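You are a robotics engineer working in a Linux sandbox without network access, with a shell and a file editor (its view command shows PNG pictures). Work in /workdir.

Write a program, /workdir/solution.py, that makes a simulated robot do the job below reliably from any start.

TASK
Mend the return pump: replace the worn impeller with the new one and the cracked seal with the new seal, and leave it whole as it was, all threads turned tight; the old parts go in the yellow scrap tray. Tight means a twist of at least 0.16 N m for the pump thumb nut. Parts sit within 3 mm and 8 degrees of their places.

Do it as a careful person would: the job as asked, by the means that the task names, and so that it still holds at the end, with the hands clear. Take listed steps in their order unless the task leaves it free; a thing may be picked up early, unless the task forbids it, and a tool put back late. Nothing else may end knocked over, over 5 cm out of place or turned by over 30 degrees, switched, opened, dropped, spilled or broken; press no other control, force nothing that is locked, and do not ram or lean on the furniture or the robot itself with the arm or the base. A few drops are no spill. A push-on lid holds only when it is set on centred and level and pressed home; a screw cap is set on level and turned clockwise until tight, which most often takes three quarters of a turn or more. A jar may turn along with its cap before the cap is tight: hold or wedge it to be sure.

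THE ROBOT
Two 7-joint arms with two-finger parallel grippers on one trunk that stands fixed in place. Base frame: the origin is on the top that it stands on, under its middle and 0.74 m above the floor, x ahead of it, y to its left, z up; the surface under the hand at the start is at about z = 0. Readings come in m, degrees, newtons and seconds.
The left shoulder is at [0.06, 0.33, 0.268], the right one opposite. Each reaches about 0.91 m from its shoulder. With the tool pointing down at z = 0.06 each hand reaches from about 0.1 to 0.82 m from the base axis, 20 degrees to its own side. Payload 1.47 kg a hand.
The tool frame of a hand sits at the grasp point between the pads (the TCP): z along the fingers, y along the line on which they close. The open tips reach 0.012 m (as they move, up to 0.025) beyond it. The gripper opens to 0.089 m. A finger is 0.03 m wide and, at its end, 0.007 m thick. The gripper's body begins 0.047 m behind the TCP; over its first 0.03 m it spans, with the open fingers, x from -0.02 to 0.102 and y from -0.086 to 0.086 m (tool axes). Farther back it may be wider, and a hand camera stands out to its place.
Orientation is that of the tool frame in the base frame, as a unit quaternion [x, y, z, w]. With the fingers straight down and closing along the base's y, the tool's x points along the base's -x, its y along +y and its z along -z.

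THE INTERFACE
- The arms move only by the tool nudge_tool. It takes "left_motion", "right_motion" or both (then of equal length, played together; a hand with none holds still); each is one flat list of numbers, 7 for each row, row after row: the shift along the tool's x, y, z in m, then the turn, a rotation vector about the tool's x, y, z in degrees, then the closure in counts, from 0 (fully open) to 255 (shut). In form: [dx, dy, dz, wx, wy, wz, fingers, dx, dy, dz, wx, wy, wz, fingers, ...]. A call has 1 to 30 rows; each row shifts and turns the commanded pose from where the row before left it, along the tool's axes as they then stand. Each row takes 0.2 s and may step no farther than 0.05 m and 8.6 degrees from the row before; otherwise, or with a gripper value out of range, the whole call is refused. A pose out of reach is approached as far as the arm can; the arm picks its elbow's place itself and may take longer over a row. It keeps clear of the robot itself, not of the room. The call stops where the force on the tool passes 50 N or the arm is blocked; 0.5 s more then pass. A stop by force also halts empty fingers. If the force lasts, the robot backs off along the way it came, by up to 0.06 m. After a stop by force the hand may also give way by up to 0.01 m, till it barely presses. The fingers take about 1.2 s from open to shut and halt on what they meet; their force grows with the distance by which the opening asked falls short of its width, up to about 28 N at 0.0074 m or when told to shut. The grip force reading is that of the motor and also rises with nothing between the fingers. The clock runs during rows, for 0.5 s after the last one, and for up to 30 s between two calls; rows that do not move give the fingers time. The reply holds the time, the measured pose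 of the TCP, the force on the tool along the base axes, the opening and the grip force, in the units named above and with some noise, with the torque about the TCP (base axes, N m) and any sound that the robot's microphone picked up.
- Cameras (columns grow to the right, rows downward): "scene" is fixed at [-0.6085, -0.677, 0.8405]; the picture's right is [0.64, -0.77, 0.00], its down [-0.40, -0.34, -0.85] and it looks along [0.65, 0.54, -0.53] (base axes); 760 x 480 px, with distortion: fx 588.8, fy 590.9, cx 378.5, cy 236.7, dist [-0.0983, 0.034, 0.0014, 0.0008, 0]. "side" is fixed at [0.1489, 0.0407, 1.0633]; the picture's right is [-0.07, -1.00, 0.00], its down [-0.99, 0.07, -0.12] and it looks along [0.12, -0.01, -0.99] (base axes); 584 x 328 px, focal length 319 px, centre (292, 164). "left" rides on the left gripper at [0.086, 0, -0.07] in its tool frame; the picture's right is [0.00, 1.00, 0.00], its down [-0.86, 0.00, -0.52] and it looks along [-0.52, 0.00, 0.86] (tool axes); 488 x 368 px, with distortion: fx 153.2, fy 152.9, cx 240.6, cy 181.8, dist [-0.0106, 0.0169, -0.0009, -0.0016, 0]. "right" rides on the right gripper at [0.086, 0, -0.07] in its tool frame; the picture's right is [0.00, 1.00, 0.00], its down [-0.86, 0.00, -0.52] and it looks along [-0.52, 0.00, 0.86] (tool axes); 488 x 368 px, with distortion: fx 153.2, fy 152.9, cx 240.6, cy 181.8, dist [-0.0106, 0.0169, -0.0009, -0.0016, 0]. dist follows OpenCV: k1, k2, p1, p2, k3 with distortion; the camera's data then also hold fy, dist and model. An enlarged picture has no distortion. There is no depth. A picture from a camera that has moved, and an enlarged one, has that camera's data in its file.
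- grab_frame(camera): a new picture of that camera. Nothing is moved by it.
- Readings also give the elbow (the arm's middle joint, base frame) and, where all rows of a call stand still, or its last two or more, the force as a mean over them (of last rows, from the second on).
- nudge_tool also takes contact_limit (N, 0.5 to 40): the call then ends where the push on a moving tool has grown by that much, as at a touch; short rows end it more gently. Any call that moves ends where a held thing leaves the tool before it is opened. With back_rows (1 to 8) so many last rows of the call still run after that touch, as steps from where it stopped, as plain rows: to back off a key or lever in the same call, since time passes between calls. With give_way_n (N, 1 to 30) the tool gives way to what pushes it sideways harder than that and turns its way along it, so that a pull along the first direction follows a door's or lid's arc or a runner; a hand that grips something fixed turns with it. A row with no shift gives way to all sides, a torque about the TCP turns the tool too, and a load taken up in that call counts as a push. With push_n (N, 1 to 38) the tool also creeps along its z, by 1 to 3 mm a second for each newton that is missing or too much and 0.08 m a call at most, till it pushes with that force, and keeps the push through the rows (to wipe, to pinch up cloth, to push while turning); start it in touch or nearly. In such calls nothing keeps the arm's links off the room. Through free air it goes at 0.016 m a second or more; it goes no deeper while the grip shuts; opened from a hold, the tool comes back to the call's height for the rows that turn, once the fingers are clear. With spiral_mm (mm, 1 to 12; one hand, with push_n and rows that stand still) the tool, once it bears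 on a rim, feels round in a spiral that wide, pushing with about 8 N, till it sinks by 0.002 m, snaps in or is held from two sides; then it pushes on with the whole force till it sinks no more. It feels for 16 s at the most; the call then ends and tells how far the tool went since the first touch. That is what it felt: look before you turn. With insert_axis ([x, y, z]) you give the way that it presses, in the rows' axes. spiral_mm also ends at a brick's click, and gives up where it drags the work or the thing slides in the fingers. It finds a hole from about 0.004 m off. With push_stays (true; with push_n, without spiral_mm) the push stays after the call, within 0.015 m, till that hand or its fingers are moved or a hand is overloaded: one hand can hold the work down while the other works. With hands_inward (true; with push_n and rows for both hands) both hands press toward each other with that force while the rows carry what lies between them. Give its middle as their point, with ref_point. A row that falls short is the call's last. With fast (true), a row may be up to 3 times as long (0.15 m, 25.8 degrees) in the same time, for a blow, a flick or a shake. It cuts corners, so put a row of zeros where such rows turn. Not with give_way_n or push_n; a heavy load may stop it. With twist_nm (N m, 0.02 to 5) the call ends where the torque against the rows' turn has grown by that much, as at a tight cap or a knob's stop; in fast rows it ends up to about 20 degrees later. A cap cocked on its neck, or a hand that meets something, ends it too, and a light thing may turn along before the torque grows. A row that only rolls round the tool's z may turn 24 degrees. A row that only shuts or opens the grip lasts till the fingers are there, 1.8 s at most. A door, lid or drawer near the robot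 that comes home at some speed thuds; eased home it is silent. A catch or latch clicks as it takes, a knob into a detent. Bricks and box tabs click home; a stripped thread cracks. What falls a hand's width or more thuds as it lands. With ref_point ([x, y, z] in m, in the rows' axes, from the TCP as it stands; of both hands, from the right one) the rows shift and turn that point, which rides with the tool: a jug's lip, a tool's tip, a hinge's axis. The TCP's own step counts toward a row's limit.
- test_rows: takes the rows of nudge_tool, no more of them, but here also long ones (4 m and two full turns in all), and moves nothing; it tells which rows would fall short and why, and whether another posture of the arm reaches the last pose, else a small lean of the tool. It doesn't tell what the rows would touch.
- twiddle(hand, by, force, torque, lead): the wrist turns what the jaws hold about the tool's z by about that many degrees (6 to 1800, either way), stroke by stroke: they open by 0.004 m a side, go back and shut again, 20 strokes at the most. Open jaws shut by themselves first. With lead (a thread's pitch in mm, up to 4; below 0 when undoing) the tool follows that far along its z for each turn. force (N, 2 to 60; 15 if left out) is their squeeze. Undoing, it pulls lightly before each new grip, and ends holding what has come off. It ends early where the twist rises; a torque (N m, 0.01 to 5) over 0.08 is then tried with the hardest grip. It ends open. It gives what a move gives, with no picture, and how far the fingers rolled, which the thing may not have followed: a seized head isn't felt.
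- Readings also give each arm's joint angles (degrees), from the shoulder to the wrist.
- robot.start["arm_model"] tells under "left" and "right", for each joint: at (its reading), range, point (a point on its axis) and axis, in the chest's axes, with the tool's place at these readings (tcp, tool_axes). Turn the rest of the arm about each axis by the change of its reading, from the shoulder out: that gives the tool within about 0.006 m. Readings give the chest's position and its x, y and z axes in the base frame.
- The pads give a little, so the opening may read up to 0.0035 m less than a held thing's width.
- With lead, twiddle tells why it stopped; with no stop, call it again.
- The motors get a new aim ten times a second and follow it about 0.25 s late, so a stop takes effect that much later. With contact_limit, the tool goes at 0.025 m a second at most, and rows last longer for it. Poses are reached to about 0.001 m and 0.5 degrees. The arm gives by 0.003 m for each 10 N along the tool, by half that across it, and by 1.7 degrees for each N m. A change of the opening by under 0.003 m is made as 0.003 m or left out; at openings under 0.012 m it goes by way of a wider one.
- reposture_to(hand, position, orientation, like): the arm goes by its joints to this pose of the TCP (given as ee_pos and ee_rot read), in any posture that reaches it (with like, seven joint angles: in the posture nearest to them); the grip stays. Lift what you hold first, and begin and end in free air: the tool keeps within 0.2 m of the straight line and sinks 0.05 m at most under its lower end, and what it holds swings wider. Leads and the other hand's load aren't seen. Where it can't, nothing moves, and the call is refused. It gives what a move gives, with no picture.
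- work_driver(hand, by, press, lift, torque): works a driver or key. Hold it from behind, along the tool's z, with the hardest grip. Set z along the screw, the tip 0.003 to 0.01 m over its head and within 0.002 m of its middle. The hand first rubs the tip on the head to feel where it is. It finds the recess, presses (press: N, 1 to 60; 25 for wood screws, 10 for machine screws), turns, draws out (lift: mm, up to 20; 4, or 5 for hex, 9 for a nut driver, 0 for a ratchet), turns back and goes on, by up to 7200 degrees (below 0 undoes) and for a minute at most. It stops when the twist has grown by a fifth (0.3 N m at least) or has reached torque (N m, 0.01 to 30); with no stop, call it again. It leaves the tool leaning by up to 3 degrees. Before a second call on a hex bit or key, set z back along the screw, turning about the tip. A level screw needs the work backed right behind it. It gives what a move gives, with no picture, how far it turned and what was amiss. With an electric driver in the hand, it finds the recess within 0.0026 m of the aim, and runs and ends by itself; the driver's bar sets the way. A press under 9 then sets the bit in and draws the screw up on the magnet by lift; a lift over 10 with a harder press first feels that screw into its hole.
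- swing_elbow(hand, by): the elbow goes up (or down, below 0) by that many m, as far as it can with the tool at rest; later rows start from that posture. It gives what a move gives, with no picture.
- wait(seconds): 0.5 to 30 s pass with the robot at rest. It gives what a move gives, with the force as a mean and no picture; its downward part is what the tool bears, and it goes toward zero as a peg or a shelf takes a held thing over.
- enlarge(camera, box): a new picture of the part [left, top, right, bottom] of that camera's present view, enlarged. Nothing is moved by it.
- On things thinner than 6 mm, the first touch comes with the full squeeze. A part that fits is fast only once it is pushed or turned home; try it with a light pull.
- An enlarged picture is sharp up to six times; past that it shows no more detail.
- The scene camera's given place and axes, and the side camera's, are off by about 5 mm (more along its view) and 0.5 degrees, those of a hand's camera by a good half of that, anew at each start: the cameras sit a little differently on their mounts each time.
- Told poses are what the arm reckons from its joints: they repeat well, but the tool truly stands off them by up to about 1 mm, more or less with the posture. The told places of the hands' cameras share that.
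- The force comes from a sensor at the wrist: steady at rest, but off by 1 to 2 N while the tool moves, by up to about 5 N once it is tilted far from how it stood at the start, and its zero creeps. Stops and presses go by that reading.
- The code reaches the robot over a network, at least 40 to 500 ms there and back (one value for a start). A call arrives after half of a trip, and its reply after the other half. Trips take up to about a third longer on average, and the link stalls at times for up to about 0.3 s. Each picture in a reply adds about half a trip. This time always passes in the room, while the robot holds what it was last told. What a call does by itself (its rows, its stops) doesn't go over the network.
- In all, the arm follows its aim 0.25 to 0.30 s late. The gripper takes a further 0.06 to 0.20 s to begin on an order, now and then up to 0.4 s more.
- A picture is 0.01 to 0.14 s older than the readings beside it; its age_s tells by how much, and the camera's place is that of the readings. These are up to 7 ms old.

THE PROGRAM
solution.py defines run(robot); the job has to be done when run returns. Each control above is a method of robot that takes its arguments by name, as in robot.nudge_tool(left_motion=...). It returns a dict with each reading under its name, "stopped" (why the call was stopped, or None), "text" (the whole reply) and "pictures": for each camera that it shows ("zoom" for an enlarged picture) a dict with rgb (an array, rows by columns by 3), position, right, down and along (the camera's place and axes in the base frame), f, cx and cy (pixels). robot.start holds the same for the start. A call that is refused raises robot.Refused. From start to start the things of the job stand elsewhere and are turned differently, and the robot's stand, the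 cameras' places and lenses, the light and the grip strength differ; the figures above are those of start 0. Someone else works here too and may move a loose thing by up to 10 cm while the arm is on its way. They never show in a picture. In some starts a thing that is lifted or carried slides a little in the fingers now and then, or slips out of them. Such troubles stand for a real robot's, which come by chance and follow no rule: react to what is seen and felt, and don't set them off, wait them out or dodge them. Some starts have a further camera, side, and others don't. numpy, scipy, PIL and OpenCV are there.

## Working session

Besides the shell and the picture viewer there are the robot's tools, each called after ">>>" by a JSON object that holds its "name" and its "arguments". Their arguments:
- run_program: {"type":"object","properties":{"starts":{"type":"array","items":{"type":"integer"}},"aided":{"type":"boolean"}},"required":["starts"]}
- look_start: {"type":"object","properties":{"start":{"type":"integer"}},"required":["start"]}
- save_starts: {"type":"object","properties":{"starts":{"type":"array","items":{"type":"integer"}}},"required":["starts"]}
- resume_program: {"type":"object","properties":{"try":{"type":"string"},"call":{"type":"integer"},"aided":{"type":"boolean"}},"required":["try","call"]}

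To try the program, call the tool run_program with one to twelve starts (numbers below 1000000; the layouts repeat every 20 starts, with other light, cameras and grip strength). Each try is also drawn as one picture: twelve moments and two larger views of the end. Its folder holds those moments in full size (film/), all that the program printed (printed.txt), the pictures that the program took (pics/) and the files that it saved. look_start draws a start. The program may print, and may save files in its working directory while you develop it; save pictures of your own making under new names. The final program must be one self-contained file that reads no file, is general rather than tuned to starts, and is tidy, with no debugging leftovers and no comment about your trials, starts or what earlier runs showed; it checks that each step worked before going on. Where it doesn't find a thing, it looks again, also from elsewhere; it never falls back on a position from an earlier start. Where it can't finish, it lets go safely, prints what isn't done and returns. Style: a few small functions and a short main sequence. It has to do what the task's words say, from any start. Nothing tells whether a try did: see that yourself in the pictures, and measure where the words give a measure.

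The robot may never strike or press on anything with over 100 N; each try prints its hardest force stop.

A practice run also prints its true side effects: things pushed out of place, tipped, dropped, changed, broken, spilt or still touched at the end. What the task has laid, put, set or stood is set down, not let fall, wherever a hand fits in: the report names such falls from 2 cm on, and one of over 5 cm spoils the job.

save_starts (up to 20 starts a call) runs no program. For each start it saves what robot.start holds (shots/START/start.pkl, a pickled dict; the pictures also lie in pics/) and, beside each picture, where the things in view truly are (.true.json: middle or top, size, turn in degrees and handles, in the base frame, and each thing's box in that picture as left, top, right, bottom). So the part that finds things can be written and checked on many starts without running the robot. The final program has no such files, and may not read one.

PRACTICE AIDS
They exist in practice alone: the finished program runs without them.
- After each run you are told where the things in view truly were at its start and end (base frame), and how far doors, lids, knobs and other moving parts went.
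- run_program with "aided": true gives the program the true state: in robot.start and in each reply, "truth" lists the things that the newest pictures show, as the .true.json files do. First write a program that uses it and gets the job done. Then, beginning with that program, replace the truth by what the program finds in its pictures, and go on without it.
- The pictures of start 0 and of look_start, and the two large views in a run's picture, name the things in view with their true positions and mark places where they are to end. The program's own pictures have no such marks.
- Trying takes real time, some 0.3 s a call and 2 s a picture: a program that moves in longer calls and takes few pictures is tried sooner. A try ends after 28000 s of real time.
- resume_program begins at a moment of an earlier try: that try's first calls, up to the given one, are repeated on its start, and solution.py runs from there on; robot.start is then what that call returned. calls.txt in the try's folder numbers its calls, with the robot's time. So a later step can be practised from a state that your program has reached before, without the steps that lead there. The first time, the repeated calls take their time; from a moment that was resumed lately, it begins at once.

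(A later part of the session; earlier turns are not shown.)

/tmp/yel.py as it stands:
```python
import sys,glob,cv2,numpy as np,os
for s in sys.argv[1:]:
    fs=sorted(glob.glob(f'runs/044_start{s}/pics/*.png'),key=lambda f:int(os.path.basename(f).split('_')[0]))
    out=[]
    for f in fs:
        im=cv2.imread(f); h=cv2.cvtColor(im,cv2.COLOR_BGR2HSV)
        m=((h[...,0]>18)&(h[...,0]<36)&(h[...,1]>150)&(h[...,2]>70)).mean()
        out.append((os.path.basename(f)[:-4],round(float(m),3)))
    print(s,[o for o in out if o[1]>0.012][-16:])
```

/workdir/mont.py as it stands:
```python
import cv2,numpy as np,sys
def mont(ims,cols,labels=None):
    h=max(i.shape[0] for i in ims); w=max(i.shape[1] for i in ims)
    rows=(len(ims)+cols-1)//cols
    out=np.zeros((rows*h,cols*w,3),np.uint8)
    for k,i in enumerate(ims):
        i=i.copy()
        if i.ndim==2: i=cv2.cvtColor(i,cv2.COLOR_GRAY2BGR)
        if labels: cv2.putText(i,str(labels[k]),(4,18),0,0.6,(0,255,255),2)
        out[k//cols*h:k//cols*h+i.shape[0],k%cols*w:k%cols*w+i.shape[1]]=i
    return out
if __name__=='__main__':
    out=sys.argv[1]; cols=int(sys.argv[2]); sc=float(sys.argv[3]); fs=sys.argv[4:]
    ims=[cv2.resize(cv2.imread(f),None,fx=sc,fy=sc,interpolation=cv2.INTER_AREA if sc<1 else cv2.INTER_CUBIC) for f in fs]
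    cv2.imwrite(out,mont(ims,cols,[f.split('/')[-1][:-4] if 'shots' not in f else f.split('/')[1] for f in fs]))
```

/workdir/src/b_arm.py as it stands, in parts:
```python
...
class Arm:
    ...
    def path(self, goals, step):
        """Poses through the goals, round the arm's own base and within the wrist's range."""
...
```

>>> {"name": "run_program", "arguments": {"starts": [240,241,242,243,244,245,246,247,248,249]}}

```text
start 240: the program ran to its end; ended at 1036 s after 622 calls; force stops 0; side effects: none; picture: runs/053_start240/film.png
truly, at the start (base frame, m): new seal middle [0.273, -0.354, 0.02], turned -78.0 degrees; new impeller middle [0.27, -0.054, 0.026], turned -58.0 degrees; pump cover middle [0.197, -0.03, 0.108], turned -90.0 degrees; pump thumb nut middle [0.21, 0.018, 0.118], turned -90.0 degrees; pump thumb nut middle [0.21, -0.078, 0.118], turned -90.0 degrees; svc scrap top [0.188, 0.192, 0.004], turned -54.0 degrees; pump leaflet middle [0.561, 0.042, 0.133], turned -99.0 degrees; spares board middle [0.264, -0.315, 0.016], turned -78.0 degrees; yellow scrap tray middle [0.188, 0.192, 0.015], turned -54.0 degrees
truly, at the end (base frame, m): new seal middle [0.211, -0.03, 0.08], turned -123.0 degrees; new impeller middle [0.21, -0.03, 0.07], turned -103.0 degrees; pump cover middle [0.197, -0.03, 0.108], turned -90.0 degrees; pump thumb nut middle [0.21, 0.018, 0.118], turned -74.0 degrees; pump thumb nut middle [0.21, -0.078, 0.118], turned -73.0 degrees; worn impeller middle [0.163, 0.225, 0.03], turned -135.0 degrees; cracked seal middle [0.21, 0.164, 0.007], turned -120.0 degrees; svc scrap top [0.188, 0.192, 0.004], turned -54.0 degrees
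Trouble: the left arm did not get through: stopped in row 4 (left hand): the held thing left the tool; the commanded pose is now the measured one
The pump is mended.

start 241: the program ran to its end; ended at 1006 s after 592 calls; force stops 0; side effects: none; picture: runs/053_start241/film.png
truly, at the start (base frame, m): new seal middle [0.309, -0.259, 0.02], turned -97.0 degrees; new impeller middle [0.35, 0.09, 0.026], turned 89.0 degrees; pump cover middle [0.197, 0.07, 0.108], turned -90.0 degrees; pump thumb nut middle [0.21, 0.118, 0.118], turned -90.0 degrees; pump thumb nut middle [0.21, 0.022, 0.118], turned -90.0 degrees; svc scrap top [0.276, 0.318, 0.004], turned -128.0 degrees; pump leaflet middle [0.573, -0.006, 0.133], turned -95.0 degrees; yellow scrap tray middle [0.276, 0.318, 0.015], turned -128.0 degrees; spares board middle [0.313, -0.219, 0.016], turned -97.0 degrees
truly, at the end (base frame, m): new seal middle [0.211, 0.069, 0.081], turned -173.0 degrees; new impeller middle [0.21, 0.07, 0.07], turned 149.0 degrees; pump cover middle [0.197, 0.07, 0.108], turned -90.0 degrees; pump thumb nut middle [0.21, 0.118, 0.118], turned -72.0 degrees; pump thumb nut middle [0.21, 0.022, 0.118], turned -61.0 degrees; worn impeller middle [0.302, 0.351, 0.03], turned -105.0 degrees; cracked seal middle [0.254, 0.289, 0.007], turned -151.0 degrees; svc scrap top [0.277, 0.318, 0.004], turned -128.0 degrees
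The pump is mended.

start 242: the program ran to its end; ended at 1100 s after 601 calls; force stops 0; side effects: none; picture: runs/053_start242/film.png
truly, at the start (base frame, m): new seal middle [0.204, -0.356, 0.02], turned -111.0 degrees; new impeller middle [0.12, -0.129, 0.026], turned 124.0 degrees; pump cover middle [0.097, -0.03, 0.108], turned -90.0 degrees; pump thumb nut middle [0.11, 0.018, 0.118], turned -90.0 degrees; pump thumb nut middle [0.11, -0.078, 0.118], turned -90.0 degrees; svc scrap top [0.214, 0.275, 0.004], turned -87.0 degrees; pump leaflet middle [0.452, -0.098, 0.133], turned -96.0 degrees
truly, at the end (base frame, m): new seal middle [0.11, -0.03, 0.081], turned -160.0 degrees; new impeller middle [0.11, -0.031, 0.07], turned 154.0 degrees; pump cover middle [0.097, -0.031, 0.108], turned -89.0 degrees; pump thumb nut middle [0.11, 0.018, 0.118], turned -81.0 degrees; pump thumb nut middle [0.11, -0.078, 0.118], turned -71.0 degrees; svc scrap top [0.214, 0.276, 0.004], turned -86.0 degrees
The pump is mended.

start 243: the program ran to its end; ended at 4672 s after 2724 calls; force stops 0; side effects: none; picture: runs/053_start243/film.png
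truly, at the start (base frame, m): new seal middle [0.331, -0.176, 0.02], turned -94.0 degrees; new impeller middle [0.195, -0.223, 0.026], turned 57.0 degrees; pump cover middle [0.197, 0.07, 0.108], turned -90.0 degrees; pump thumb nut middle [0.21, 0.118, 0.118], turned -90.0 degrees; pump thumb nut middle [0.21, 0.022, 0.118], turned -90.0 degrees; svc scrap top [0.393, 0.332, 0.004], turned -100.0 degrees; yellow scrap tray middle [0.393, 0.332, 0.015], turned -100.0 degrees; pump leaflet middle [0.584, -0.003, 0.133], turned -102.0 degrees; spares board middle [0.333, -0.136, 0.016], turned -94.0 degrees
truly, at the end (base frame, m): new seal middle [0.21, 0.07, 0.081], turned -75.0 degrees; new impeller middle [0.21, 0.07, 0.07], turned 72.0 degrees; pump cover middle [0.197, 0.071, 0.108], turned -90.0 degrees; pump thumb nut middle [0.21, 0.022, 0.118], turned -40.0 degrees; pump thumb nut middle [0.21, 0.118, 0.118], turned 169.0 degrees; worn impeller middle [0.405, 0.369, 0.03], turned 30.0 degrees; cracked seal middle [0.389, 0.297, 0.007], turned 0.0 degrees; svc scrap top [0.393, 0.331, 0.004], turned -99.0 degrees
Trouble: the thumb nut is not in the fingers
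Trouble: the thumb nut is nowhere to be seen
Trouble: the thumb nut is nowhere to be seen
Trouble: the thumb nut is not to be seen where it was
Trouble: neither arm has a way to move the thumb nut
Trouble: neither arm has a way to move the thumb nut
Trouble: the thumb nut is nowhere to be seen
Trouble: the thumb nut is nowhere to be seen
Trouble: the thumb nut is nowhere to be seen
Trouble: the thumb nut is nowhere to be seen
Trouble: the thumb nut is not in the fingers
Trouble: the thumb nut is nowhere to be seen
Trouble: the thumb nut is nowhere to be seen
Trouble: the thumb nut is nowhere to be seen
The pump is mended.

start 244: the program ran to its end; ended at 1014 s after 590 calls; force stops 0; side effects: none; picture: runs/053_start244/film.png
truly, at the start (base frame, m): new seal middle [0.189, -0.268, 0.02], turned -117.0 degrees; new impeller middle [0.236, 0.048, 0.026], turned 102.0 degrees; pump cover middle [0.147, 0.07, 0.108], turned -90.0 degrees; pump thumb nut middle [0.16, 0.118, 0.118], turned -90.0 degrees; pump thumb nut middle [0.16, 0.022, 0.118], turned -90.0 degrees; svc scrap top [0.221, 0.317, 0.004], turned -69.0 degrees; pump leaflet middle [0.476, 0.083, 0.133], turned -87.0 degrees; yellow scrap tray middle [0.221, 0.317, 0.015], turned -69.0 degrees
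truly, at the end (base frame, m): new seal middle [0.16, 0.07, 0.081], turned 166.0 degrees; new impeller middle [0.16, 0.07, 0.07], turned 178.0 degrees; pump cover middle [0.147, 0.071, 0.108], turned -90.0 degrees; pump thumb nut middle [0.16, 0.118, 0.118], turned -102.0 degrees; pump thumb nut middle [0.16, 0.022, 0.118], turned 2.0 degrees; worn impeller middle [0.206, 0.356, 0.03], turned -164.0 degrees; cracked seal middle [0.232, 0.283, 0.007], turned -106.0 degrees; svc scrap top [0.221, 0.317, 0.004], turned -69.0 degrees
The pump is mended.

start 245: the program ran to its end; ended at 1117 s after 608 calls; force stops 0; side effects: none; picture: runs/053_start245/film.png
truly, at the start (base frame, m): new seal middle [0.211, -0.133, 0.02], turned -64.0 degrees; new impeller middle [0.199, -0.278, 0.026], turned 124.0 degrees; pump cover middle [0.147, 0.12, 0.108], turned -90.0 degrees; pump thumb nut middle [0.16, 0.168, 0.118], turned -90.0 degrees; pump thumb nut middle [0.16, 0.072, 0.118], turned -90.0 degrees; svc scrap top [0.276, 0.325, 0.004], turned -101.0 degrees; pump leaflet middle [0.499, -0.001, 0.133], turned -100.0 degrees; yellow scrap tray middle [0.276, 0.325, 0.015], turned -101.0 degrees
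truly, at the end (base frame, m): new seal middle [0.16, 0.12, 0.081], turned 25.0 degrees; new impeller middle [0.16, 0.12, 0.07], turned 48.0 degrees; pump cover middle [0.147, 0.121, 0.108], turned -90.0 degrees; pump thumb nut middle [0.16, 0.168, 0.118], turned -70.0 degrees; pump thumb nut middle [0.16, 0.072, 0.118], turned -70.0 degrees; worn impeller middle [0.285, 0.35, 0.02], turned -120.0 degrees; cracked seal middle [0.273, 0.289, 0.007], turned -140.0 degrees; svc scrap top [0.276, 0.326, 0.004], turned -101.0 degrees
The pump is mended.

start 246: the program ran to its end; ended at 982 s after 601 calls; force stops 0; side effects: none; picture: runs/053_start246/film.png
truly, at the start (base frame, m): new seal middle [0.217, -0.411, 0.02], turned -108.0 degrees; new impeller middle [0.363, -0.215, 0.026], turned 171.0 degrees; pump cover middle [0.197, -0.08, 0.108], turned -90.0 degrees; pump thumb nut middle [0.21, -0.032, 0.118], turned -90.0 degrees; pump thumb nut middle [0.21, -0.128, 0.118], turned -90.0 degrees; svc scrap top [0.279, 0.197, 0.004], turned -70.0 degrees; spares board middle [0.229, -0.373, 0.016], turned -108.0 degrees; pump leaflet middle [0.584, -0.142, 0.133], turned -87.0 degrees
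truly, at the end (base frame, m): new seal middle [0.21, -0.081, 0.081], turned 174.0 degrees; new impeller middle [0.21, -0.08, 0.07], turned -159.0 degrees; pump cover middle [0.197, -0.08, 0.108], turned -90.0 degrees; pump thumb nut middle [0.21, -0.032, 0.118], turned -71.0 degrees; pump thumb nut middle [0.21, -0.128, 0.118], turned 72.0 degrees; worn impeller middle [0.268, 0.237, 0.03], turned -75.0 degrees; cracked seal middle [0.293, 0.163, 0.007], turned 20.0 degrees; svc scrap top [0.279, 0.196, 0.004], turned -70.0 degrees
The pump is mended.

start 247: the program ran to its end; ended at 1212 s after 646 calls; force stops 0; side effects: none; picture: runs/053_start247/film.png
truly, at the start (base frame, m): new seal middle [0.284, -0.277, 0.02], turned -110.0 degrees; new impeller middle [0.319, 0.054, 0.026], turned -122.0 degrees; pump cover middle [0.197, 0.07, 0.108], turned -90.0 degrees; pump thumb nut middle [0.21, 0.118, 0.118], turned -90.0 degrees; pump thumb nut middle [0.21, 0.022, 0.118], turned -90.0 degrees; svc scrap top [0.375, 0.244, 0.004], turned -97.0 degrees; yellow scrap tray middle [0.375, 0.244, 0.015], turned -97.0 degrees; pump leaflet middle [0.589, -0.014, 0.133], turned -82.0 degrees; spares board middle [0.298, -0.24, 0.016], turned -110.0 degrees
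truly, at the end (base frame, m): new seal middle [0.209, 0.07, 0.081], turned 9.0 degrees; new impeller middle [0.21, 0.07, 0.07], turned -47.0 degrees; pump cover middle [0.198, 0.071, 0.108], turned -90.0 degrees; pump thumb nut middle [0.21, 0.118, 0.118], turned -113.0 degrees; pump thumb nut middle [0.21, 0.022, 0.118], turned -60.0 degrees; svc scrap top [0.376, 0.243, 0.004], turned -97.0 degrees
Trouble: the left arm did not get through: stopped in row 2 (left hand): the held thing left the tool; the commanded pose is now the measured one
Trouble: the new seal is not in the fingers
The pump is mended.

start 248: the program ran to its end; ended at 1254 s after 686 calls; force stops 0; side effects: none; picture: runs/053_start248/film.png
truly, at the start (base frame, m): new seal middle [0.265, -0.296, 0.02], turned -70.0 degrees; new impeller middle [0.275, -0.44, 0.026], turned 136.0 degrees; pump cover middle [0.147, -0.08, 0.108], turned -90.0 degrees; pump thumb nut middle [0.16, -0.032, 0.118], turned -90.0 degrees; pump thumb nut middle [0.16, -0.128, 0.118], turned -90.0 degrees; svc scrap top [0.217, 0.097, 0.004], turned -102.0 degrees; pump leaflet middle [0.452, -0.002, 0.133], turned -85.0 degrees; spares board middle [0.251, -0.258, 0.016], turned -70.0 degrees; yellow scrap tray middle [0.217, 0.097, 0.015], turned -102.0 degrees
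truly, at the end (base frame, m): new seal middle [0.161, -0.08, 0.081], turned -132.0 degrees; new impeller middle [0.161, -0.08, 0.07], turned 164.0 degrees; pump cover middle [0.147, -0.081, 0.108], turned -90.0 degrees; pump thumb nut middle [0.16, -0.032, 0.118], turned -72.0 degrees; pump thumb nut middle [0.16, -0.128, 0.118], turned -63.0 degrees; worn impeller middle [0.22, 0.138, 0.03], turned -90.0 degrees; cracked seal middle [0.211, 0.062, 0.007], turned -16.0 degrees; svc scrap top [0.217, 0.097, 0.004], turned -102.0 degrees
Trouble: the new impeller is not to be seen where it was
The pump is mended.

start 249: the program ran to its end; ended at 1085 s after 615 calls; force stops 0; side effects: none; picture: runs/053_start249/film.png
truly, at the start (base frame, m): new seal middle [0.27, -0.22, 0.02], turned -90.0 degrees; new impeller middle [0.164, -0.138, 0.026], turned 73.0 degrees; pump cover middle [0.147, 0.07, 0.108], turned -90.0 degrees; pump thumb nut middle [0.16, 0.118, 0.118], turned -90.0 degrees; pump thumb nut middle [0.16, 0.022, 0.118], turned -90.0 degrees; svc scrap top [0.259, 0.341, 0.004], turned -130.0 degrees; pump leaflet middle [0.467, -0.06, 0.133], turned -82.0 degrees; yellow scrap tray middle [0.259, 0.341, 0.015], turned -130.0 degrees; spares board middle [0.27, -0.18, 0.016], turned -90.0 degrees
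truly, at the end (base frame, m): new seal middle [0.16, 0.07, 0.081], turned -136.0 degrees; new impeller middle [0.16, 0.07, 0.07], turned 74.0 degrees; pump cover middle [0.147, 0.07, 0.108], turned -90.0 degrees; pump thumb nut middle [0.16, 0.118, 0.118], turned -135.0 degrees; pump thumb nut middle [0.16, 0.022, 0.118], turned -74.0 degrees; worn impeller middle [0.279, 0.359, 0.02], turned -90.0 degrees; cracked seal middle [0.236, 0.314, 0.007], turned -150.0 degrees; svc scrap top [0.259, 0.341, 0.004], turned -130.0 degrees
The pump is mended.
```

View /workdir/runs/053_start243/film.png

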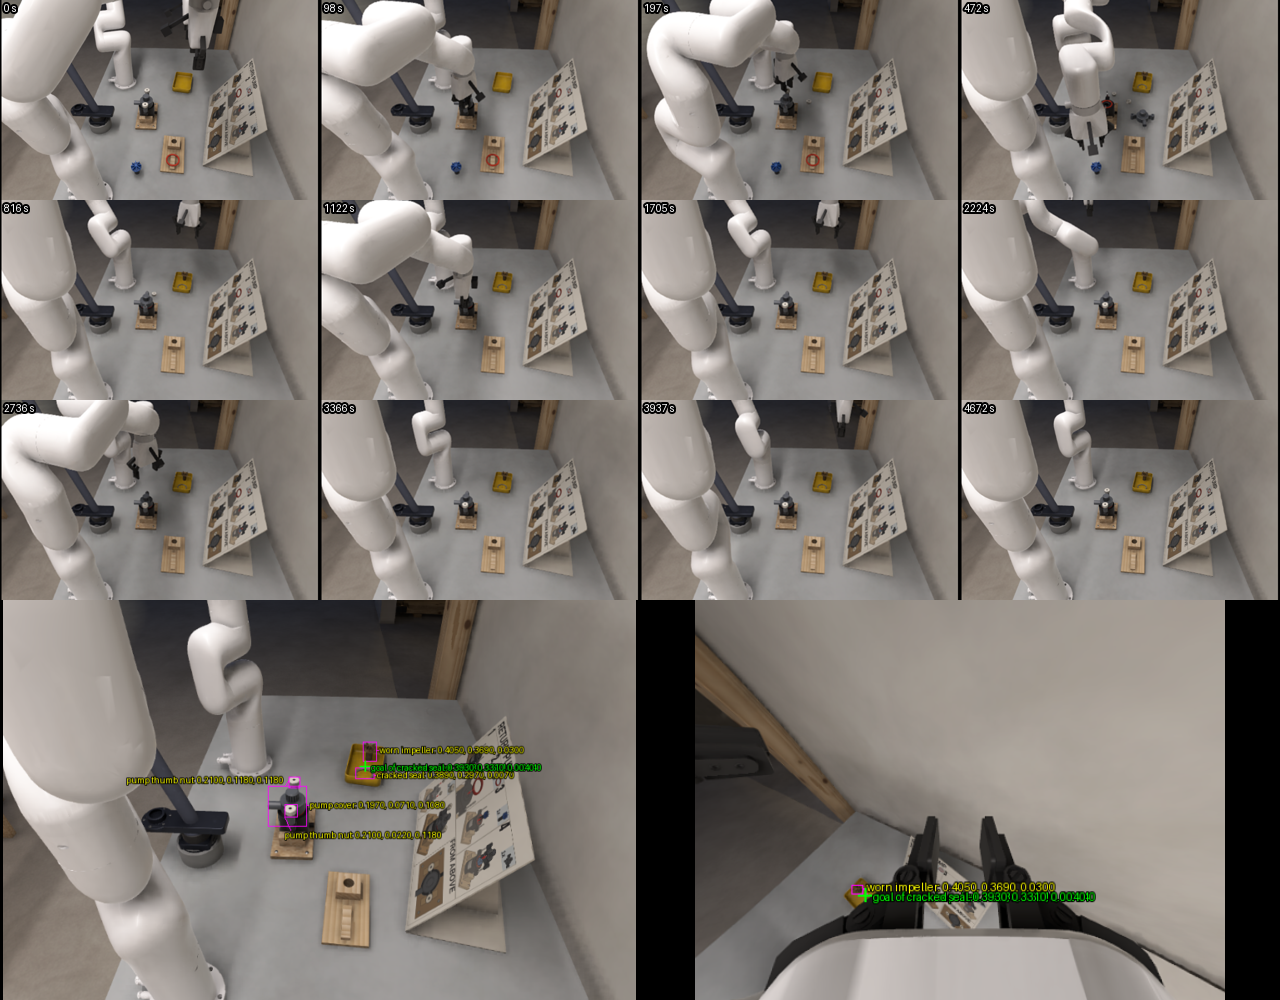

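```bash
cd /workdir; sed -i 's/runs\/044_start{s}/runs\/{s}/' /tmp/yel.py; python3 /tmp/yel.py 053_start242 053_start247; ls runs/053_start243/film; ls runs/053_start243/pics/*.png | wc -l
```

```text
053_start242 [('012_zoom', 0.014), ('020_zoom', 0.023), ('038_zoom', 0.034), ('266_zoom', 0.07), ('293_zoom', 0.049), ('298_zoom', 0.049), ('334_zoom', 0.041)]
053_start247 [('000_scene', 0.014), ('000_left', 0.013), ('000_right', 0.013), ('039_zoom', 0.05), ('042_zoom', 0.065), ('054_zoom', 0.044), ('262_zoom', 0.065), ('293_zoom', 0.05), ('298_zoom', 0.048), ('334_zoom', 0.039)]
00_0s.png
01_98s.png
02_197s.png
03_472s.png
04_816s.png
05_1122s.png
06_1705s.png
07_2224s.png
08_2736s.png
09_3366s.png
10_3937s.png
11_4672s.png
482
```

```bash
cd /workdir; python3 mont.py /tmp/tr.png 2 1 runs/053_start242/pics/334_zoom.png runs/053_start247/pics/334_zoom.png; python3 - <<'E'
import cv2,numpy as np,glob,sys
sys.path.insert(0,'.')
from mont import mont
fs=sorted(glob.glob('runs/053_start243/film/*.png'))[3:]
ims=[cv2.resize(cv2.imread(f)[120:340,220:500],None,fx=1.7,fy=1.7,interpolation=cv2.INTER_CUBIC) for f in fs]
cv2.imwrite('/tmp/f243.png',mont(ims,3,[f.split('/')[-1] for f in fs]))
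E
```

```text
(no output)
```

View /tmp/tr.png

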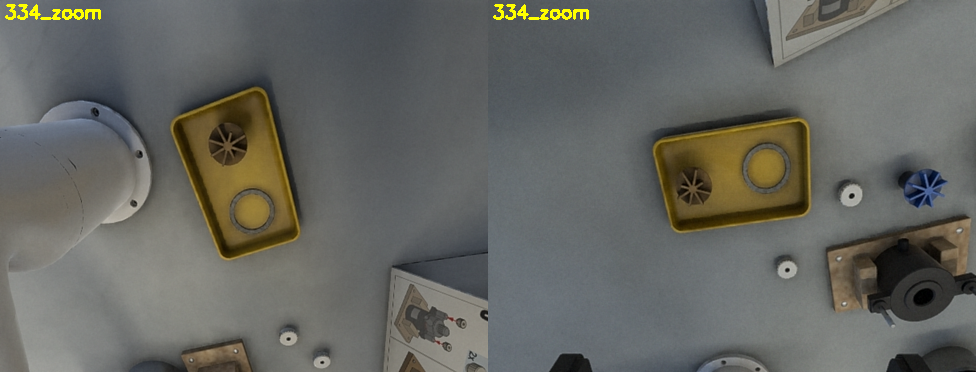

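View /tmp/f243.png

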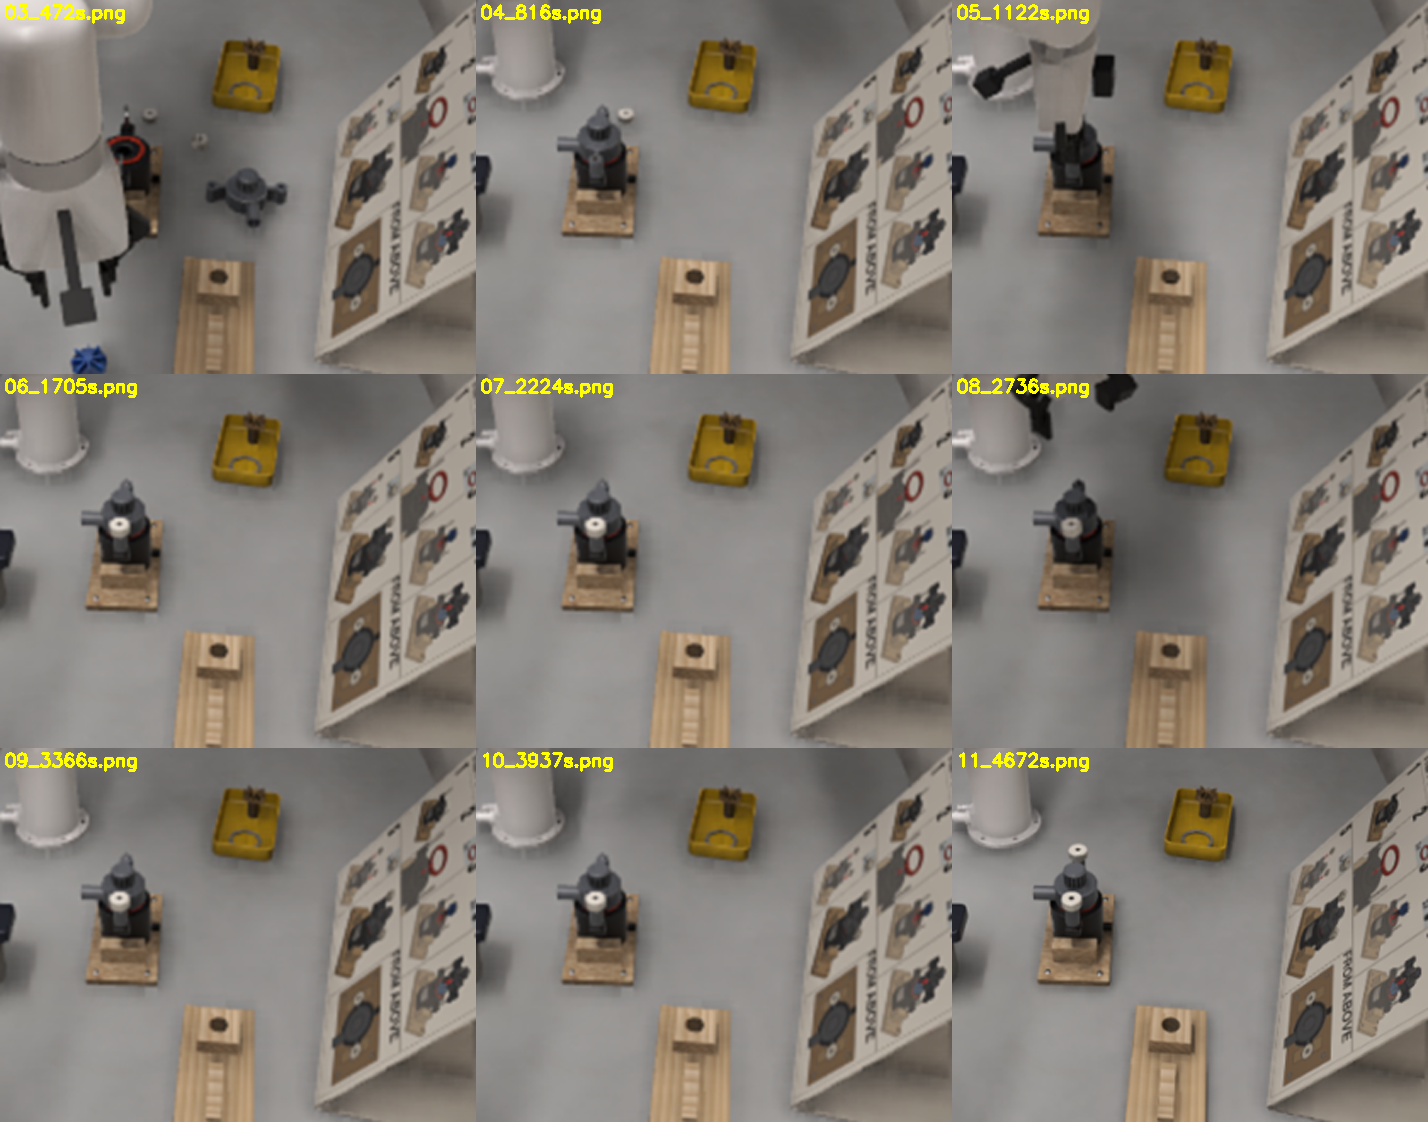

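```bash
cd /workdir && md5sum solution.py && wc -l solution.py && ls
```

```text
d97b0e2a19fab18cdd12941a8c526610  solution.py
1596 solution.py
__pycache__
body.py
build.sh
drops.py
geo.py
lg
lib0.py
mont.py
old
picat.py
pics
resume.sh
runs
shots
solution.py
src
start0
summ.py
v
```

>>> {"name": "run_program", "arguments": {"starts": [250,251,252,253,254,255,256,257,258,259]}}

```text
start 250: the program ran to its end; ended at 1669 s after 801 calls; force stops 0; side effects: none; picture: runs/054_start250/film.png
truly, at the start (base frame, m): new seal middle [0.342, -0.32, 0.02], turned -90.0 degrees; new impeller middle [0.082, -0.178, 0.026], turned 83.0 degrees; pump cover middle [0.197, -0.03, 0.108], turned -90.0 degrees; pump thumb nut middle [0.21, 0.018, 0.118], turned -90.0 degrees; pump thumb nut middle [0.21, -0.078, 0.118], turned -90.0 degrees; svc scrap top [0.229, 0.282, 0.004], turned -74.0 degrees; spares board middle [0.342, -0.28, 0.016], turned -90.0 degrees; pump leaflet middle [0.569, -0.036, 0.133], turned -71.0 degrees
truly, at the end (base frame, m): new seal middle [0.21, -0.03, 0.081], turned -45.0 degrees; new impeller middle [0.21, -0.03, 0.07], turned -30.0 degrees; pump cover middle [0.197, -0.03, 0.108], turned -90.0 degrees; pump thumb nut middle [0.21, 0.018, 0.118], turned -62.0 degrees; pump thumb nut middle [0.21, -0.078, 0.118], turned -77.0 degrees; cracked seal middle [0.24, 0.248, 0.007], turned -146.0 degrees; svc scrap top [0.229, 0.282, 0.004], turned -74.0 degrees
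Trouble: the left arm did not get through: stopped in row 5 (left hand): the held thing left the tool; the commanded pose is now the measured one
Trouble: the new impeller is not in the fingers
Trouble: the right arm did not get through: stopped in row 3 (right hand): the held thing left the tool; the commanded pose is now the measured one
Trouble: the new impeller is not in the fingers
The pump is mended.

start 251: the program ran to its end; ended at 1087 s after 588 calls; force stops 0; side effects: none; picture: runs/054_start251/film.png
truly, at the start (base frame, m): new seal middle [0.217, -0.229, 0.02], turned -78.0 degrees; new impeller middle [0.221, -0.027, 0.026], turned -127.0 degrees; pump cover middle [0.147, 0.02, 0.108], turned -90.0 degrees; pump thumb nut middle [0.16, 0.068, 0.118], turned -90.0 degrees; pump thumb nut middle [0.16, -0.028, 0.118], turned -90.0 degrees; svc scrap top [0.205, 0.251, 0.004], turned -110.0 degrees; pump leaflet middle [0.485, 0.101, 0.133], turned -76.0 degrees; spares board middle [0.209, -0.19, 0.016], turned -78.0 degrees; yellow scrap tray middle [0.205, 0.251, 0.015], turned -110.0 degrees
truly, at the end (base frame, m): new seal middle [0.16, 0.019, 0.081], turned -111.0 degrees; new impeller middle [0.16, 0.02, 0.07], turned -157.0 degrees; pump cover middle [0.147, 0.02, 0.108], turned -90.0 degrees; pump thumb nut middle [0.16, 0.068, 0.118], turned -73.0 degrees; pump thumb nut middle [0.16, -0.028, 0.118], turned -55.0 degrees; worn impeller middle [0.219, 0.292, 0.03], turned -106.0 degrees; cracked seal middle [0.191, 0.217, 0.007], turned -117.0 degrees; svc scrap top [0.205, 0.251, 0.004], turned -110.0 degrees
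The pump is mended.

start 252: the program ran to its end; ended at 1303 s after 743 calls; force stops 0; side effects: none; picture: runs/054_start252/film.png
truly, at the start (base frame, m): new seal middle [0.343, -0.27, 0.02], turned -102.0 degrees; new impeller middle [0.159, -0.256, 0.026], turned 7.0 degrees; pump cover middle [0.197, -0.08, 0.108], turned -90.0 degrees; pump thumb nut middle [0.21, -0.032, 0.118], turned -90.0 degrees; pump thumb nut middle [0.21, -0.128, 0.118], turned -90.0 degrees; svc scrap top [0.205, 0.204, 0.004], turned -126.0 degrees; pump leaflet middle [0.575, -0.084, 0.133], turned -79.0 degrees; spares board middle [0.351, -0.231, 0.016], turned -102.0 degrees
truly, at the end (base frame, m): new seal middle [0.211, -0.08, 0.081], turned -173.0 degrees; new impeller middle [0.21, -0.08, 0.07], turned -74.0 degrees; pump cover middle [0.196, -0.08, 0.108], turned -90.0 degrees; pump thumb nut middle [0.21, -0.032, 0.118], turned -76.0 degrees; pump thumb nut middle [0.21, -0.128, 0.118], turned -88.0 degrees; worn impeller middle [0.225, 0.241, 0.03], turned -90.0 degrees; cracked seal middle [0.185, 0.176, 0.007], turned -61.0 degrees; svc scrap top [0.205, 0.205, 0.004], turned -126.0 degrees
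Trouble: the new impeller is not in the fingers
Trouble: the left arm did not get through: it fell short
Trouble: the left arm did not get through: it fell short
The pump is mended.

start 253: the program ran to its end; ended at 1232 s after 693 calls; force stops 0; side effects: none; picture: runs/054_start253/film.png
truly, at the start (base frame, m): new seal middle [0.359, -0.09, 0.02], turned -151.0 degrees; new impeller middle [0.456, -0.121, 0.015], turned -131.0 degrees; pump cover middle [0.57, 0.103, 0.108], turned 180.0 degrees; pump thumb nut middle [0.618, 0.09, 0.118], turned 180.0 degrees; pump thumb nut middle [0.522, 0.09, 0.118], turned 180.0 degrees; cracked seal middle [0.57, 0.09, 0.081], turned 180.0 degrees; svc scrap top [0.808, 0.067, 0.004], turned 149.0 degrees; spares board middle [0.394, -0.07, 0.016], turned -151.0 degrees; pump leaflet middle [0.651, -0.27, 0.133], turned -178.0 degrees
truly, at the end (base frame, m): new seal middle [0.571, 0.09, 0.08], turned -120.0 degrees; new impeller middle [0.57, 0.09, 0.07], turned 30.0 degrees; pump cover middle [0.571, 0.103, 0.108], turned -180.0 degrees; pump thumb nut middle [0.618, 0.09, 0.118], turned -151.0 degrees; pump thumb nut middle [0.522, 0.09, 0.118], turned -153.0 degrees; worn impeller middle [0.824, 0.055, 0.02], turned 166.0 degrees; cracked seal middle [0.773, 0.09, 0.007], turned 105.0 degrees; svc scrap top [0.808, 0.067, 0.004], turned 149.0 degrees
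Trouble: the new impeller is not to be seen where it was
The pump is mended.

start 254: the program ran to its end; ended at 1445 s after 762 calls; force stops 0; side effects: none; picture: runs/054_start254/film.png
truly, at the start (base frame, m): new seal middle [0.237, -0.267, 0.02], turned -97.0 degrees; new impeller middle [0.126, -0.094, 0.026], turned -143.0 degrees; pump cover middle [0.147, 0.07, 0.108], turned -90.0 degrees; pump thumb nut middle [0.16, 0.118, 0.118], turned -90.0 degrees; pump thumb nut middle [0.16, 0.022, 0.118], turned -90.0 degrees; svc scrap top [0.192, 0.308, 0.004], turned -98.0 degrees; pump leaflet middle [0.448, 0.063, 0.133], turned -92.0 degrees; yellow scrap tray middle [0.192, 0.308, 0.015], turned -98.0 degrees; spares board middle [0.242, -0.227, 0.016], turned -97.0 degrees
truly, at the end (base frame, m): new seal middle [0.16, 0.071, 0.081], turned -169.0 degrees; new impeller middle [0.16, 0.07, 0.07], turned -113.0 degrees; pump cover middle [0.147, 0.07, 0.108], turned -91.0 degrees; pump thumb nut middle [0.16, 0.118, 0.118], turned -69.0 degrees; pump thumb nut middle [0.16, 0.022, 0.118], turned 40.0 degrees; worn impeller middle [0.199, 0.349, 0.03], turned -143.0 degrees; cracked seal middle [0.191, 0.271, 0.007], turned -166.0 degrees; svc scrap top [0.192, 0.309, 0.004], turned -98.0 degrees
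Trouble: the left arm did not get through: stopped in row 18 (left hand): the held thing left the tool; the commanded pose is now the measured one
Trouble: the thumb nut is not in the fingers
The pump is mended.

start 255: the program ran to its end; ended at 1124 s after 670 calls; force stops 0; side effects: none; picture: runs/054_start255/film.png
truly, at the start (base frame, m): new seal middle [0.331, -0.084, 0.02], turned -88.0 degrees; new impeller middle [0.116, -0.194, 0.026], turned -176.0 degrees; pump cover middle [0.197, 0.17, 0.108], turned -90.0 degrees; pump thumb nut middle [0.21, 0.218, 0.118], turned -90.0 degrees; pump thumb nut middle [0.21, 0.122, 0.118], turned -90.0 degrees; cracked seal middle [0.21, 0.17, 0.081], turned -90.0 degrees; svc scrap top [0.345, 0.375, 0.004], turned -104.0 degrees; yellow scrap tray middle [0.345, 0.375, 0.015], turned -104.0 degrees; pump leaflet middle [0.543, 0.239, 0.133], turned -93.0 degrees; spares board middle [0.33, -0.044, 0.016], turned -88.0 degrees
truly, at the end (base frame, m): new seal middle [0.21, 0.17, 0.081], turned -69.0 degrees; new impeller middle [0.21, 0.17, 0.07], turned 47.0 degrees; pump cover middle [0.197, 0.17, 0.108], turned -90.0 degrees; pump thumb nut middle [0.21, 0.218, 0.118], turned 138.0 degrees; pump thumb nut middle [0.21, 0.122, 0.118], turned -76.0 degrees; worn impeller middle [0.36, 0.411, 0.03], turned 16.0 degrees; cracked seal middle [0.339, 0.338, 0.007], turned -54.0 degrees; svc scrap top [0.345, 0.375, 0.004], turned -104.0 degrees
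Trouble: the right arm did not get through: stopped in row 11 (right hand): the held thing left the tool; the commanded pose is now the measured one
Trouble: the thumb nut is not in the fingers
Trouble: the left arm did not get through: stopped in row 14 (left hand): the held thing left the tool; the commanded pose is now the measured one
Trouble: the new impeller is not in the fingers
The pump is mended.

start 256: the program ran to its end; ended at 1062 s after 606 calls; force stops 0; side effects: none; picture: runs/054_start256/film.png
truly, at the start (base frame, m): new seal middle [0.313, -0.153, 0.02], turned -94.0 degrees; new impeller middle [0.375, -0.252, 0.026], turned 33.0 degrees; pump cover middle [0.197, 0.07, 0.108], turned -90.0 degrees; pump thumb nut middle [0.21, 0.118, 0.118], turned -90.0 degrees; pump thumb nut middle [0.21, 0.022, 0.118], turned -90.0 degrees; svc scrap top [0.28, 0.259, 0.004], turned -61.0 degrees; pump leaflet middle [0.537, 0.199, 0.133], turned -105.0 degrees; spares board middle [0.316, -0.113, 0.016], turned -94.0 degrees; yellow scrap tray middle [0.28, 0.259, 0.015], turned -61.0 degrees
truly, at the end (base frame, m): new seal middle [0.21, 0.069, 0.081], turned -76.0 degrees; new impeller middle [0.21, 0.069, 0.07], turned 92.0 degrees; pump cover middle [0.197, 0.071, 0.108], turned -90.0 degrees; pump thumb nut middle [0.21, 0.118, 0.118], turned 86.0 degrees; pump thumb nut middle [0.21, 0.022, 0.118], turned -67.0 degrees; worn impeller middle [0.266, 0.297, 0.03], turned -105.0 degrees; cracked seal middle [0.298, 0.228, 0.007], turned -145.0 degrees; svc scrap top [0.28, 0.259, 0.004], turned -61.0 degrees
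The pump is mended.

start 257: the program ran to its end; ended at 1356 s after 816 calls; force stops 0; side effects: none; picture: runs/054_start257/film.png
truly, at the start (base frame, m): new seal middle [0.144, -0.224, 0.02], turned -101.0 degrees; new impeller middle [0.347, -0.237, 0.026], turned -84.0 degrees; pump cover middle [0.147, 0.07, 0.108], turned -90.0 degrees; pump thumb nut middle [0.16, 0.118, 0.118], turned -90.0 degrees; pump thumb nut middle [0.16, 0.022, 0.118], turned -90.0 degrees; svc scrap top [0.217, 0.325, 0.004], turned -73.0 degrees; pump leaflet middle [0.487, 0.09, 0.133], turned -106.0 degrees; spares board middle [0.151, -0.185, 0.016], turned -101.0 degrees; yellow scrap tray middle [0.217, 0.325, 0.015], turned -73.0 degrees
truly, at the end (base frame, m): new seal middle [0.16, 0.07, 0.081], turned -174.0 degrees; new impeller middle [0.16, 0.07, 0.07], turned -166.0 degrees; pump cover middle [0.148, 0.07, 0.108], turned -90.0 degrees; pump thumb nut middle [0.16, 0.118, 0.118], turned -12.0 degrees; pump thumb nut middle [0.16, 0.022, 0.118], turned -111.0 degrees; worn impeller middle [0.206, 0.366, 0.03], turned -165.0 degrees; cracked seal middle [0.228, 0.292, 0.007], turned -149.0 degrees; svc scrap top [0.217, 0.325, 0.004], turned -73.0 degrees
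Trouble: the right arm did not get through: stopped in row 18 (right hand): the held thing left the tool; the commanded pose is now the measured one
Trouble: the thumb nut is not in the fingers
Trouble: the right arm did not get through: stopped in row 27 (right hand): the held thing left the tool; the commanded pose is now the measured one
Trouble: the thumb nut is not in the fingers
Trouble: the right arm did not get through: stopped in row 3 (right hand): the held thing left the tool; the commanded pose is now the measured one
Trouble: the new impeller is not in the fingers
Trouble: the thumb nut is not to be seen where it was
The pump is mended.

start 258: the program ran to its end; ended at 1198 s after 605 calls; force stops 0; side effects: none; picture: runs/054_start258/film.png
truly, at the start (base frame, m): new seal middle [0.262, -0.224, 0.02], turned -100.0 degrees; new impeller middle [0.057, -0.09, 0.026], turned -117.0 degrees; pump cover middle [0.147, 0.07, 0.108], turned -90.0 degrees; pump thumb nut middle [0.16, 0.118, 0.118], turned -90.0 degrees; pump thumb nut middle [0.16, 0.022, 0.118], turned -90.0 degrees; svc scrap top [0.215, 0.316, 0.004], turned -122.0 degrees; pump leaflet middle [0.469, 0.185, 0.133], turned -84.0 degrees; yellow scrap tray middle [0.215, 0.316, 0.015], turned -122.0 degrees; spares board middle [0.269, -0.185, 0.016], turned -100.0 degrees
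truly, at the end (base frame, m): new seal middle [0.161, 0.071, 0.081], turned -142.0 degrees; new impeller middle [0.16, 0.07, 0.07], turned -116.0 degrees; pump cover middle [0.147, 0.07, 0.108], turned -90.0 degrees; pump thumb nut middle [0.16, 0.118, 0.118], turned 61.0 degrees; pump thumb nut middle [0.16, 0.022, 0.118], turned -52.0 degrees; worn impeller middle [0.234, 0.352, 0.03], turned -89.0 degrees; svc scrap top [0.215, 0.316, 0.004], turned -122.0 degrees
The pump is mended.

start 259: the program ran to its end; ended at 1019 s after 606 calls; force stops 0; side effects: none; picture: runs/054_start259/film.png
truly, at the start (base frame, m): new seal middle [0.388, -0.307, 0.02], turned -68.0 degrees; new impeller middle [0.094, -0.165, 0.026], turned -28.0 degrees; pump cover middle [0.197, -0.03, 0.108], turned -90.0 degrees; pump thumb nut middle [0.21, 0.018, 0.118], turned -90.0 degrees; pump thumb nut middle [0.21, -0.078, 0.118], turned -90.0 degrees; cracked seal middle [0.21, -0.03, 0.081], turned -90.0 degrees; svc scrap top [0.264, 0.265, 0.004], turned -93.0 degrees; pump leaflet middle [0.547, 0.083, 0.133], turned -102.0 degrees; spares board middle [0.374, -0.27, 0.016], turned -68.0 degrees; yellow scrap tray middle [0.264, 0.265, 0.015], turned -93.0 degrees
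truly, at the end (base frame, m): new seal middle [0.21, -0.03, 0.081], turned 36.0 degrees; new impeller middle [0.21, -0.031, 0.07], turned -74.0 degrees; pump cover middle [0.197, -0.03, 0.108], turned -90.0 degrees; pump thumb nut middle [0.21, 0.018, 0.118], turned -15.0 degrees; pump thumb nut middle [0.21, -0.078, 0.118], turned -59.0 degrees; worn impeller middle [0.269, 0.306, 0.03], turned -105.0 degrees; cracked seal middle [0.262, 0.23, 0.007], turned -138.0 degrees; svc scrap top [0.264, 0.265, 0.004], turned -93.0 degrees
The pump is mended.
```

```bash
cd /workdir && cat /tmp/yel.py; for s in 250 258 253; do echo == $s; python3 /tmp/yel.py 054_start$s | tail -8; done
```

```text
import sys,glob,cv2,numpy as np,os
for s in sys.argv[1:]:
    fs=sorted(glob.glob(f'runs/{s}/pics/*.png'),key=lambda f:int(os.path.basename(f).split('_')[0]))
    out=[]
    for f in fs:
        im=cv2.imread(f); h=cv2.cvtColor(im,cv2.COLOR_BGR2HSV)
        m=((h[...,0]>18)&(h[...,0]<36)&(h[...,1]>150)&(h[...,2]>70)).mean()
        out.append((os.path.basename(f)[:-4],round(float(m),3)))
    print(s,[o for o in out if o[1]>0.012][-16:])
== 250
054_start250 [('000_left', 0.018), ('009_zoom', 0.013), ('018_zoom', 0.022), ('036_zoom', 0.037), ('276_zoom', 0.06), ('303_zoom', 0.044), ('308_zoom', 0.044), ('342_zoom', 0.036)]
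== 258
054_start258 [('000_left', 0.026), ('010_zoom', 0.013), ('019_zoom', 0.023), ('030_zoom', 0.02), ('037_zoom', 0.024), ('041_zoom', 0.051), ('066_zoom', 0.016), ('158_zoom', 0.023), ('274_zoom', 0.076), ('301_zoom', 0.048), ('306_zoom', 0.054), ('344_zoom', 0.044), ('438_zoom', 0.022)]
== 253
054_start253 [('000_side', 0.013), ('005_zoom', 0.023), ('013_zoom', 0.015), ('043_zoom', 0.048), ('054_zoom', 0.068), ('263_zoom', 0.073), ('266_zoom', 0.072), ('297_zoom', 0.06), ('301_zoom', 0.06), ('307_zoom', 0.053), ('310_zoom', 0.06), ('347_zoom', 0.048), ('350_zoom', 0.052)]
```

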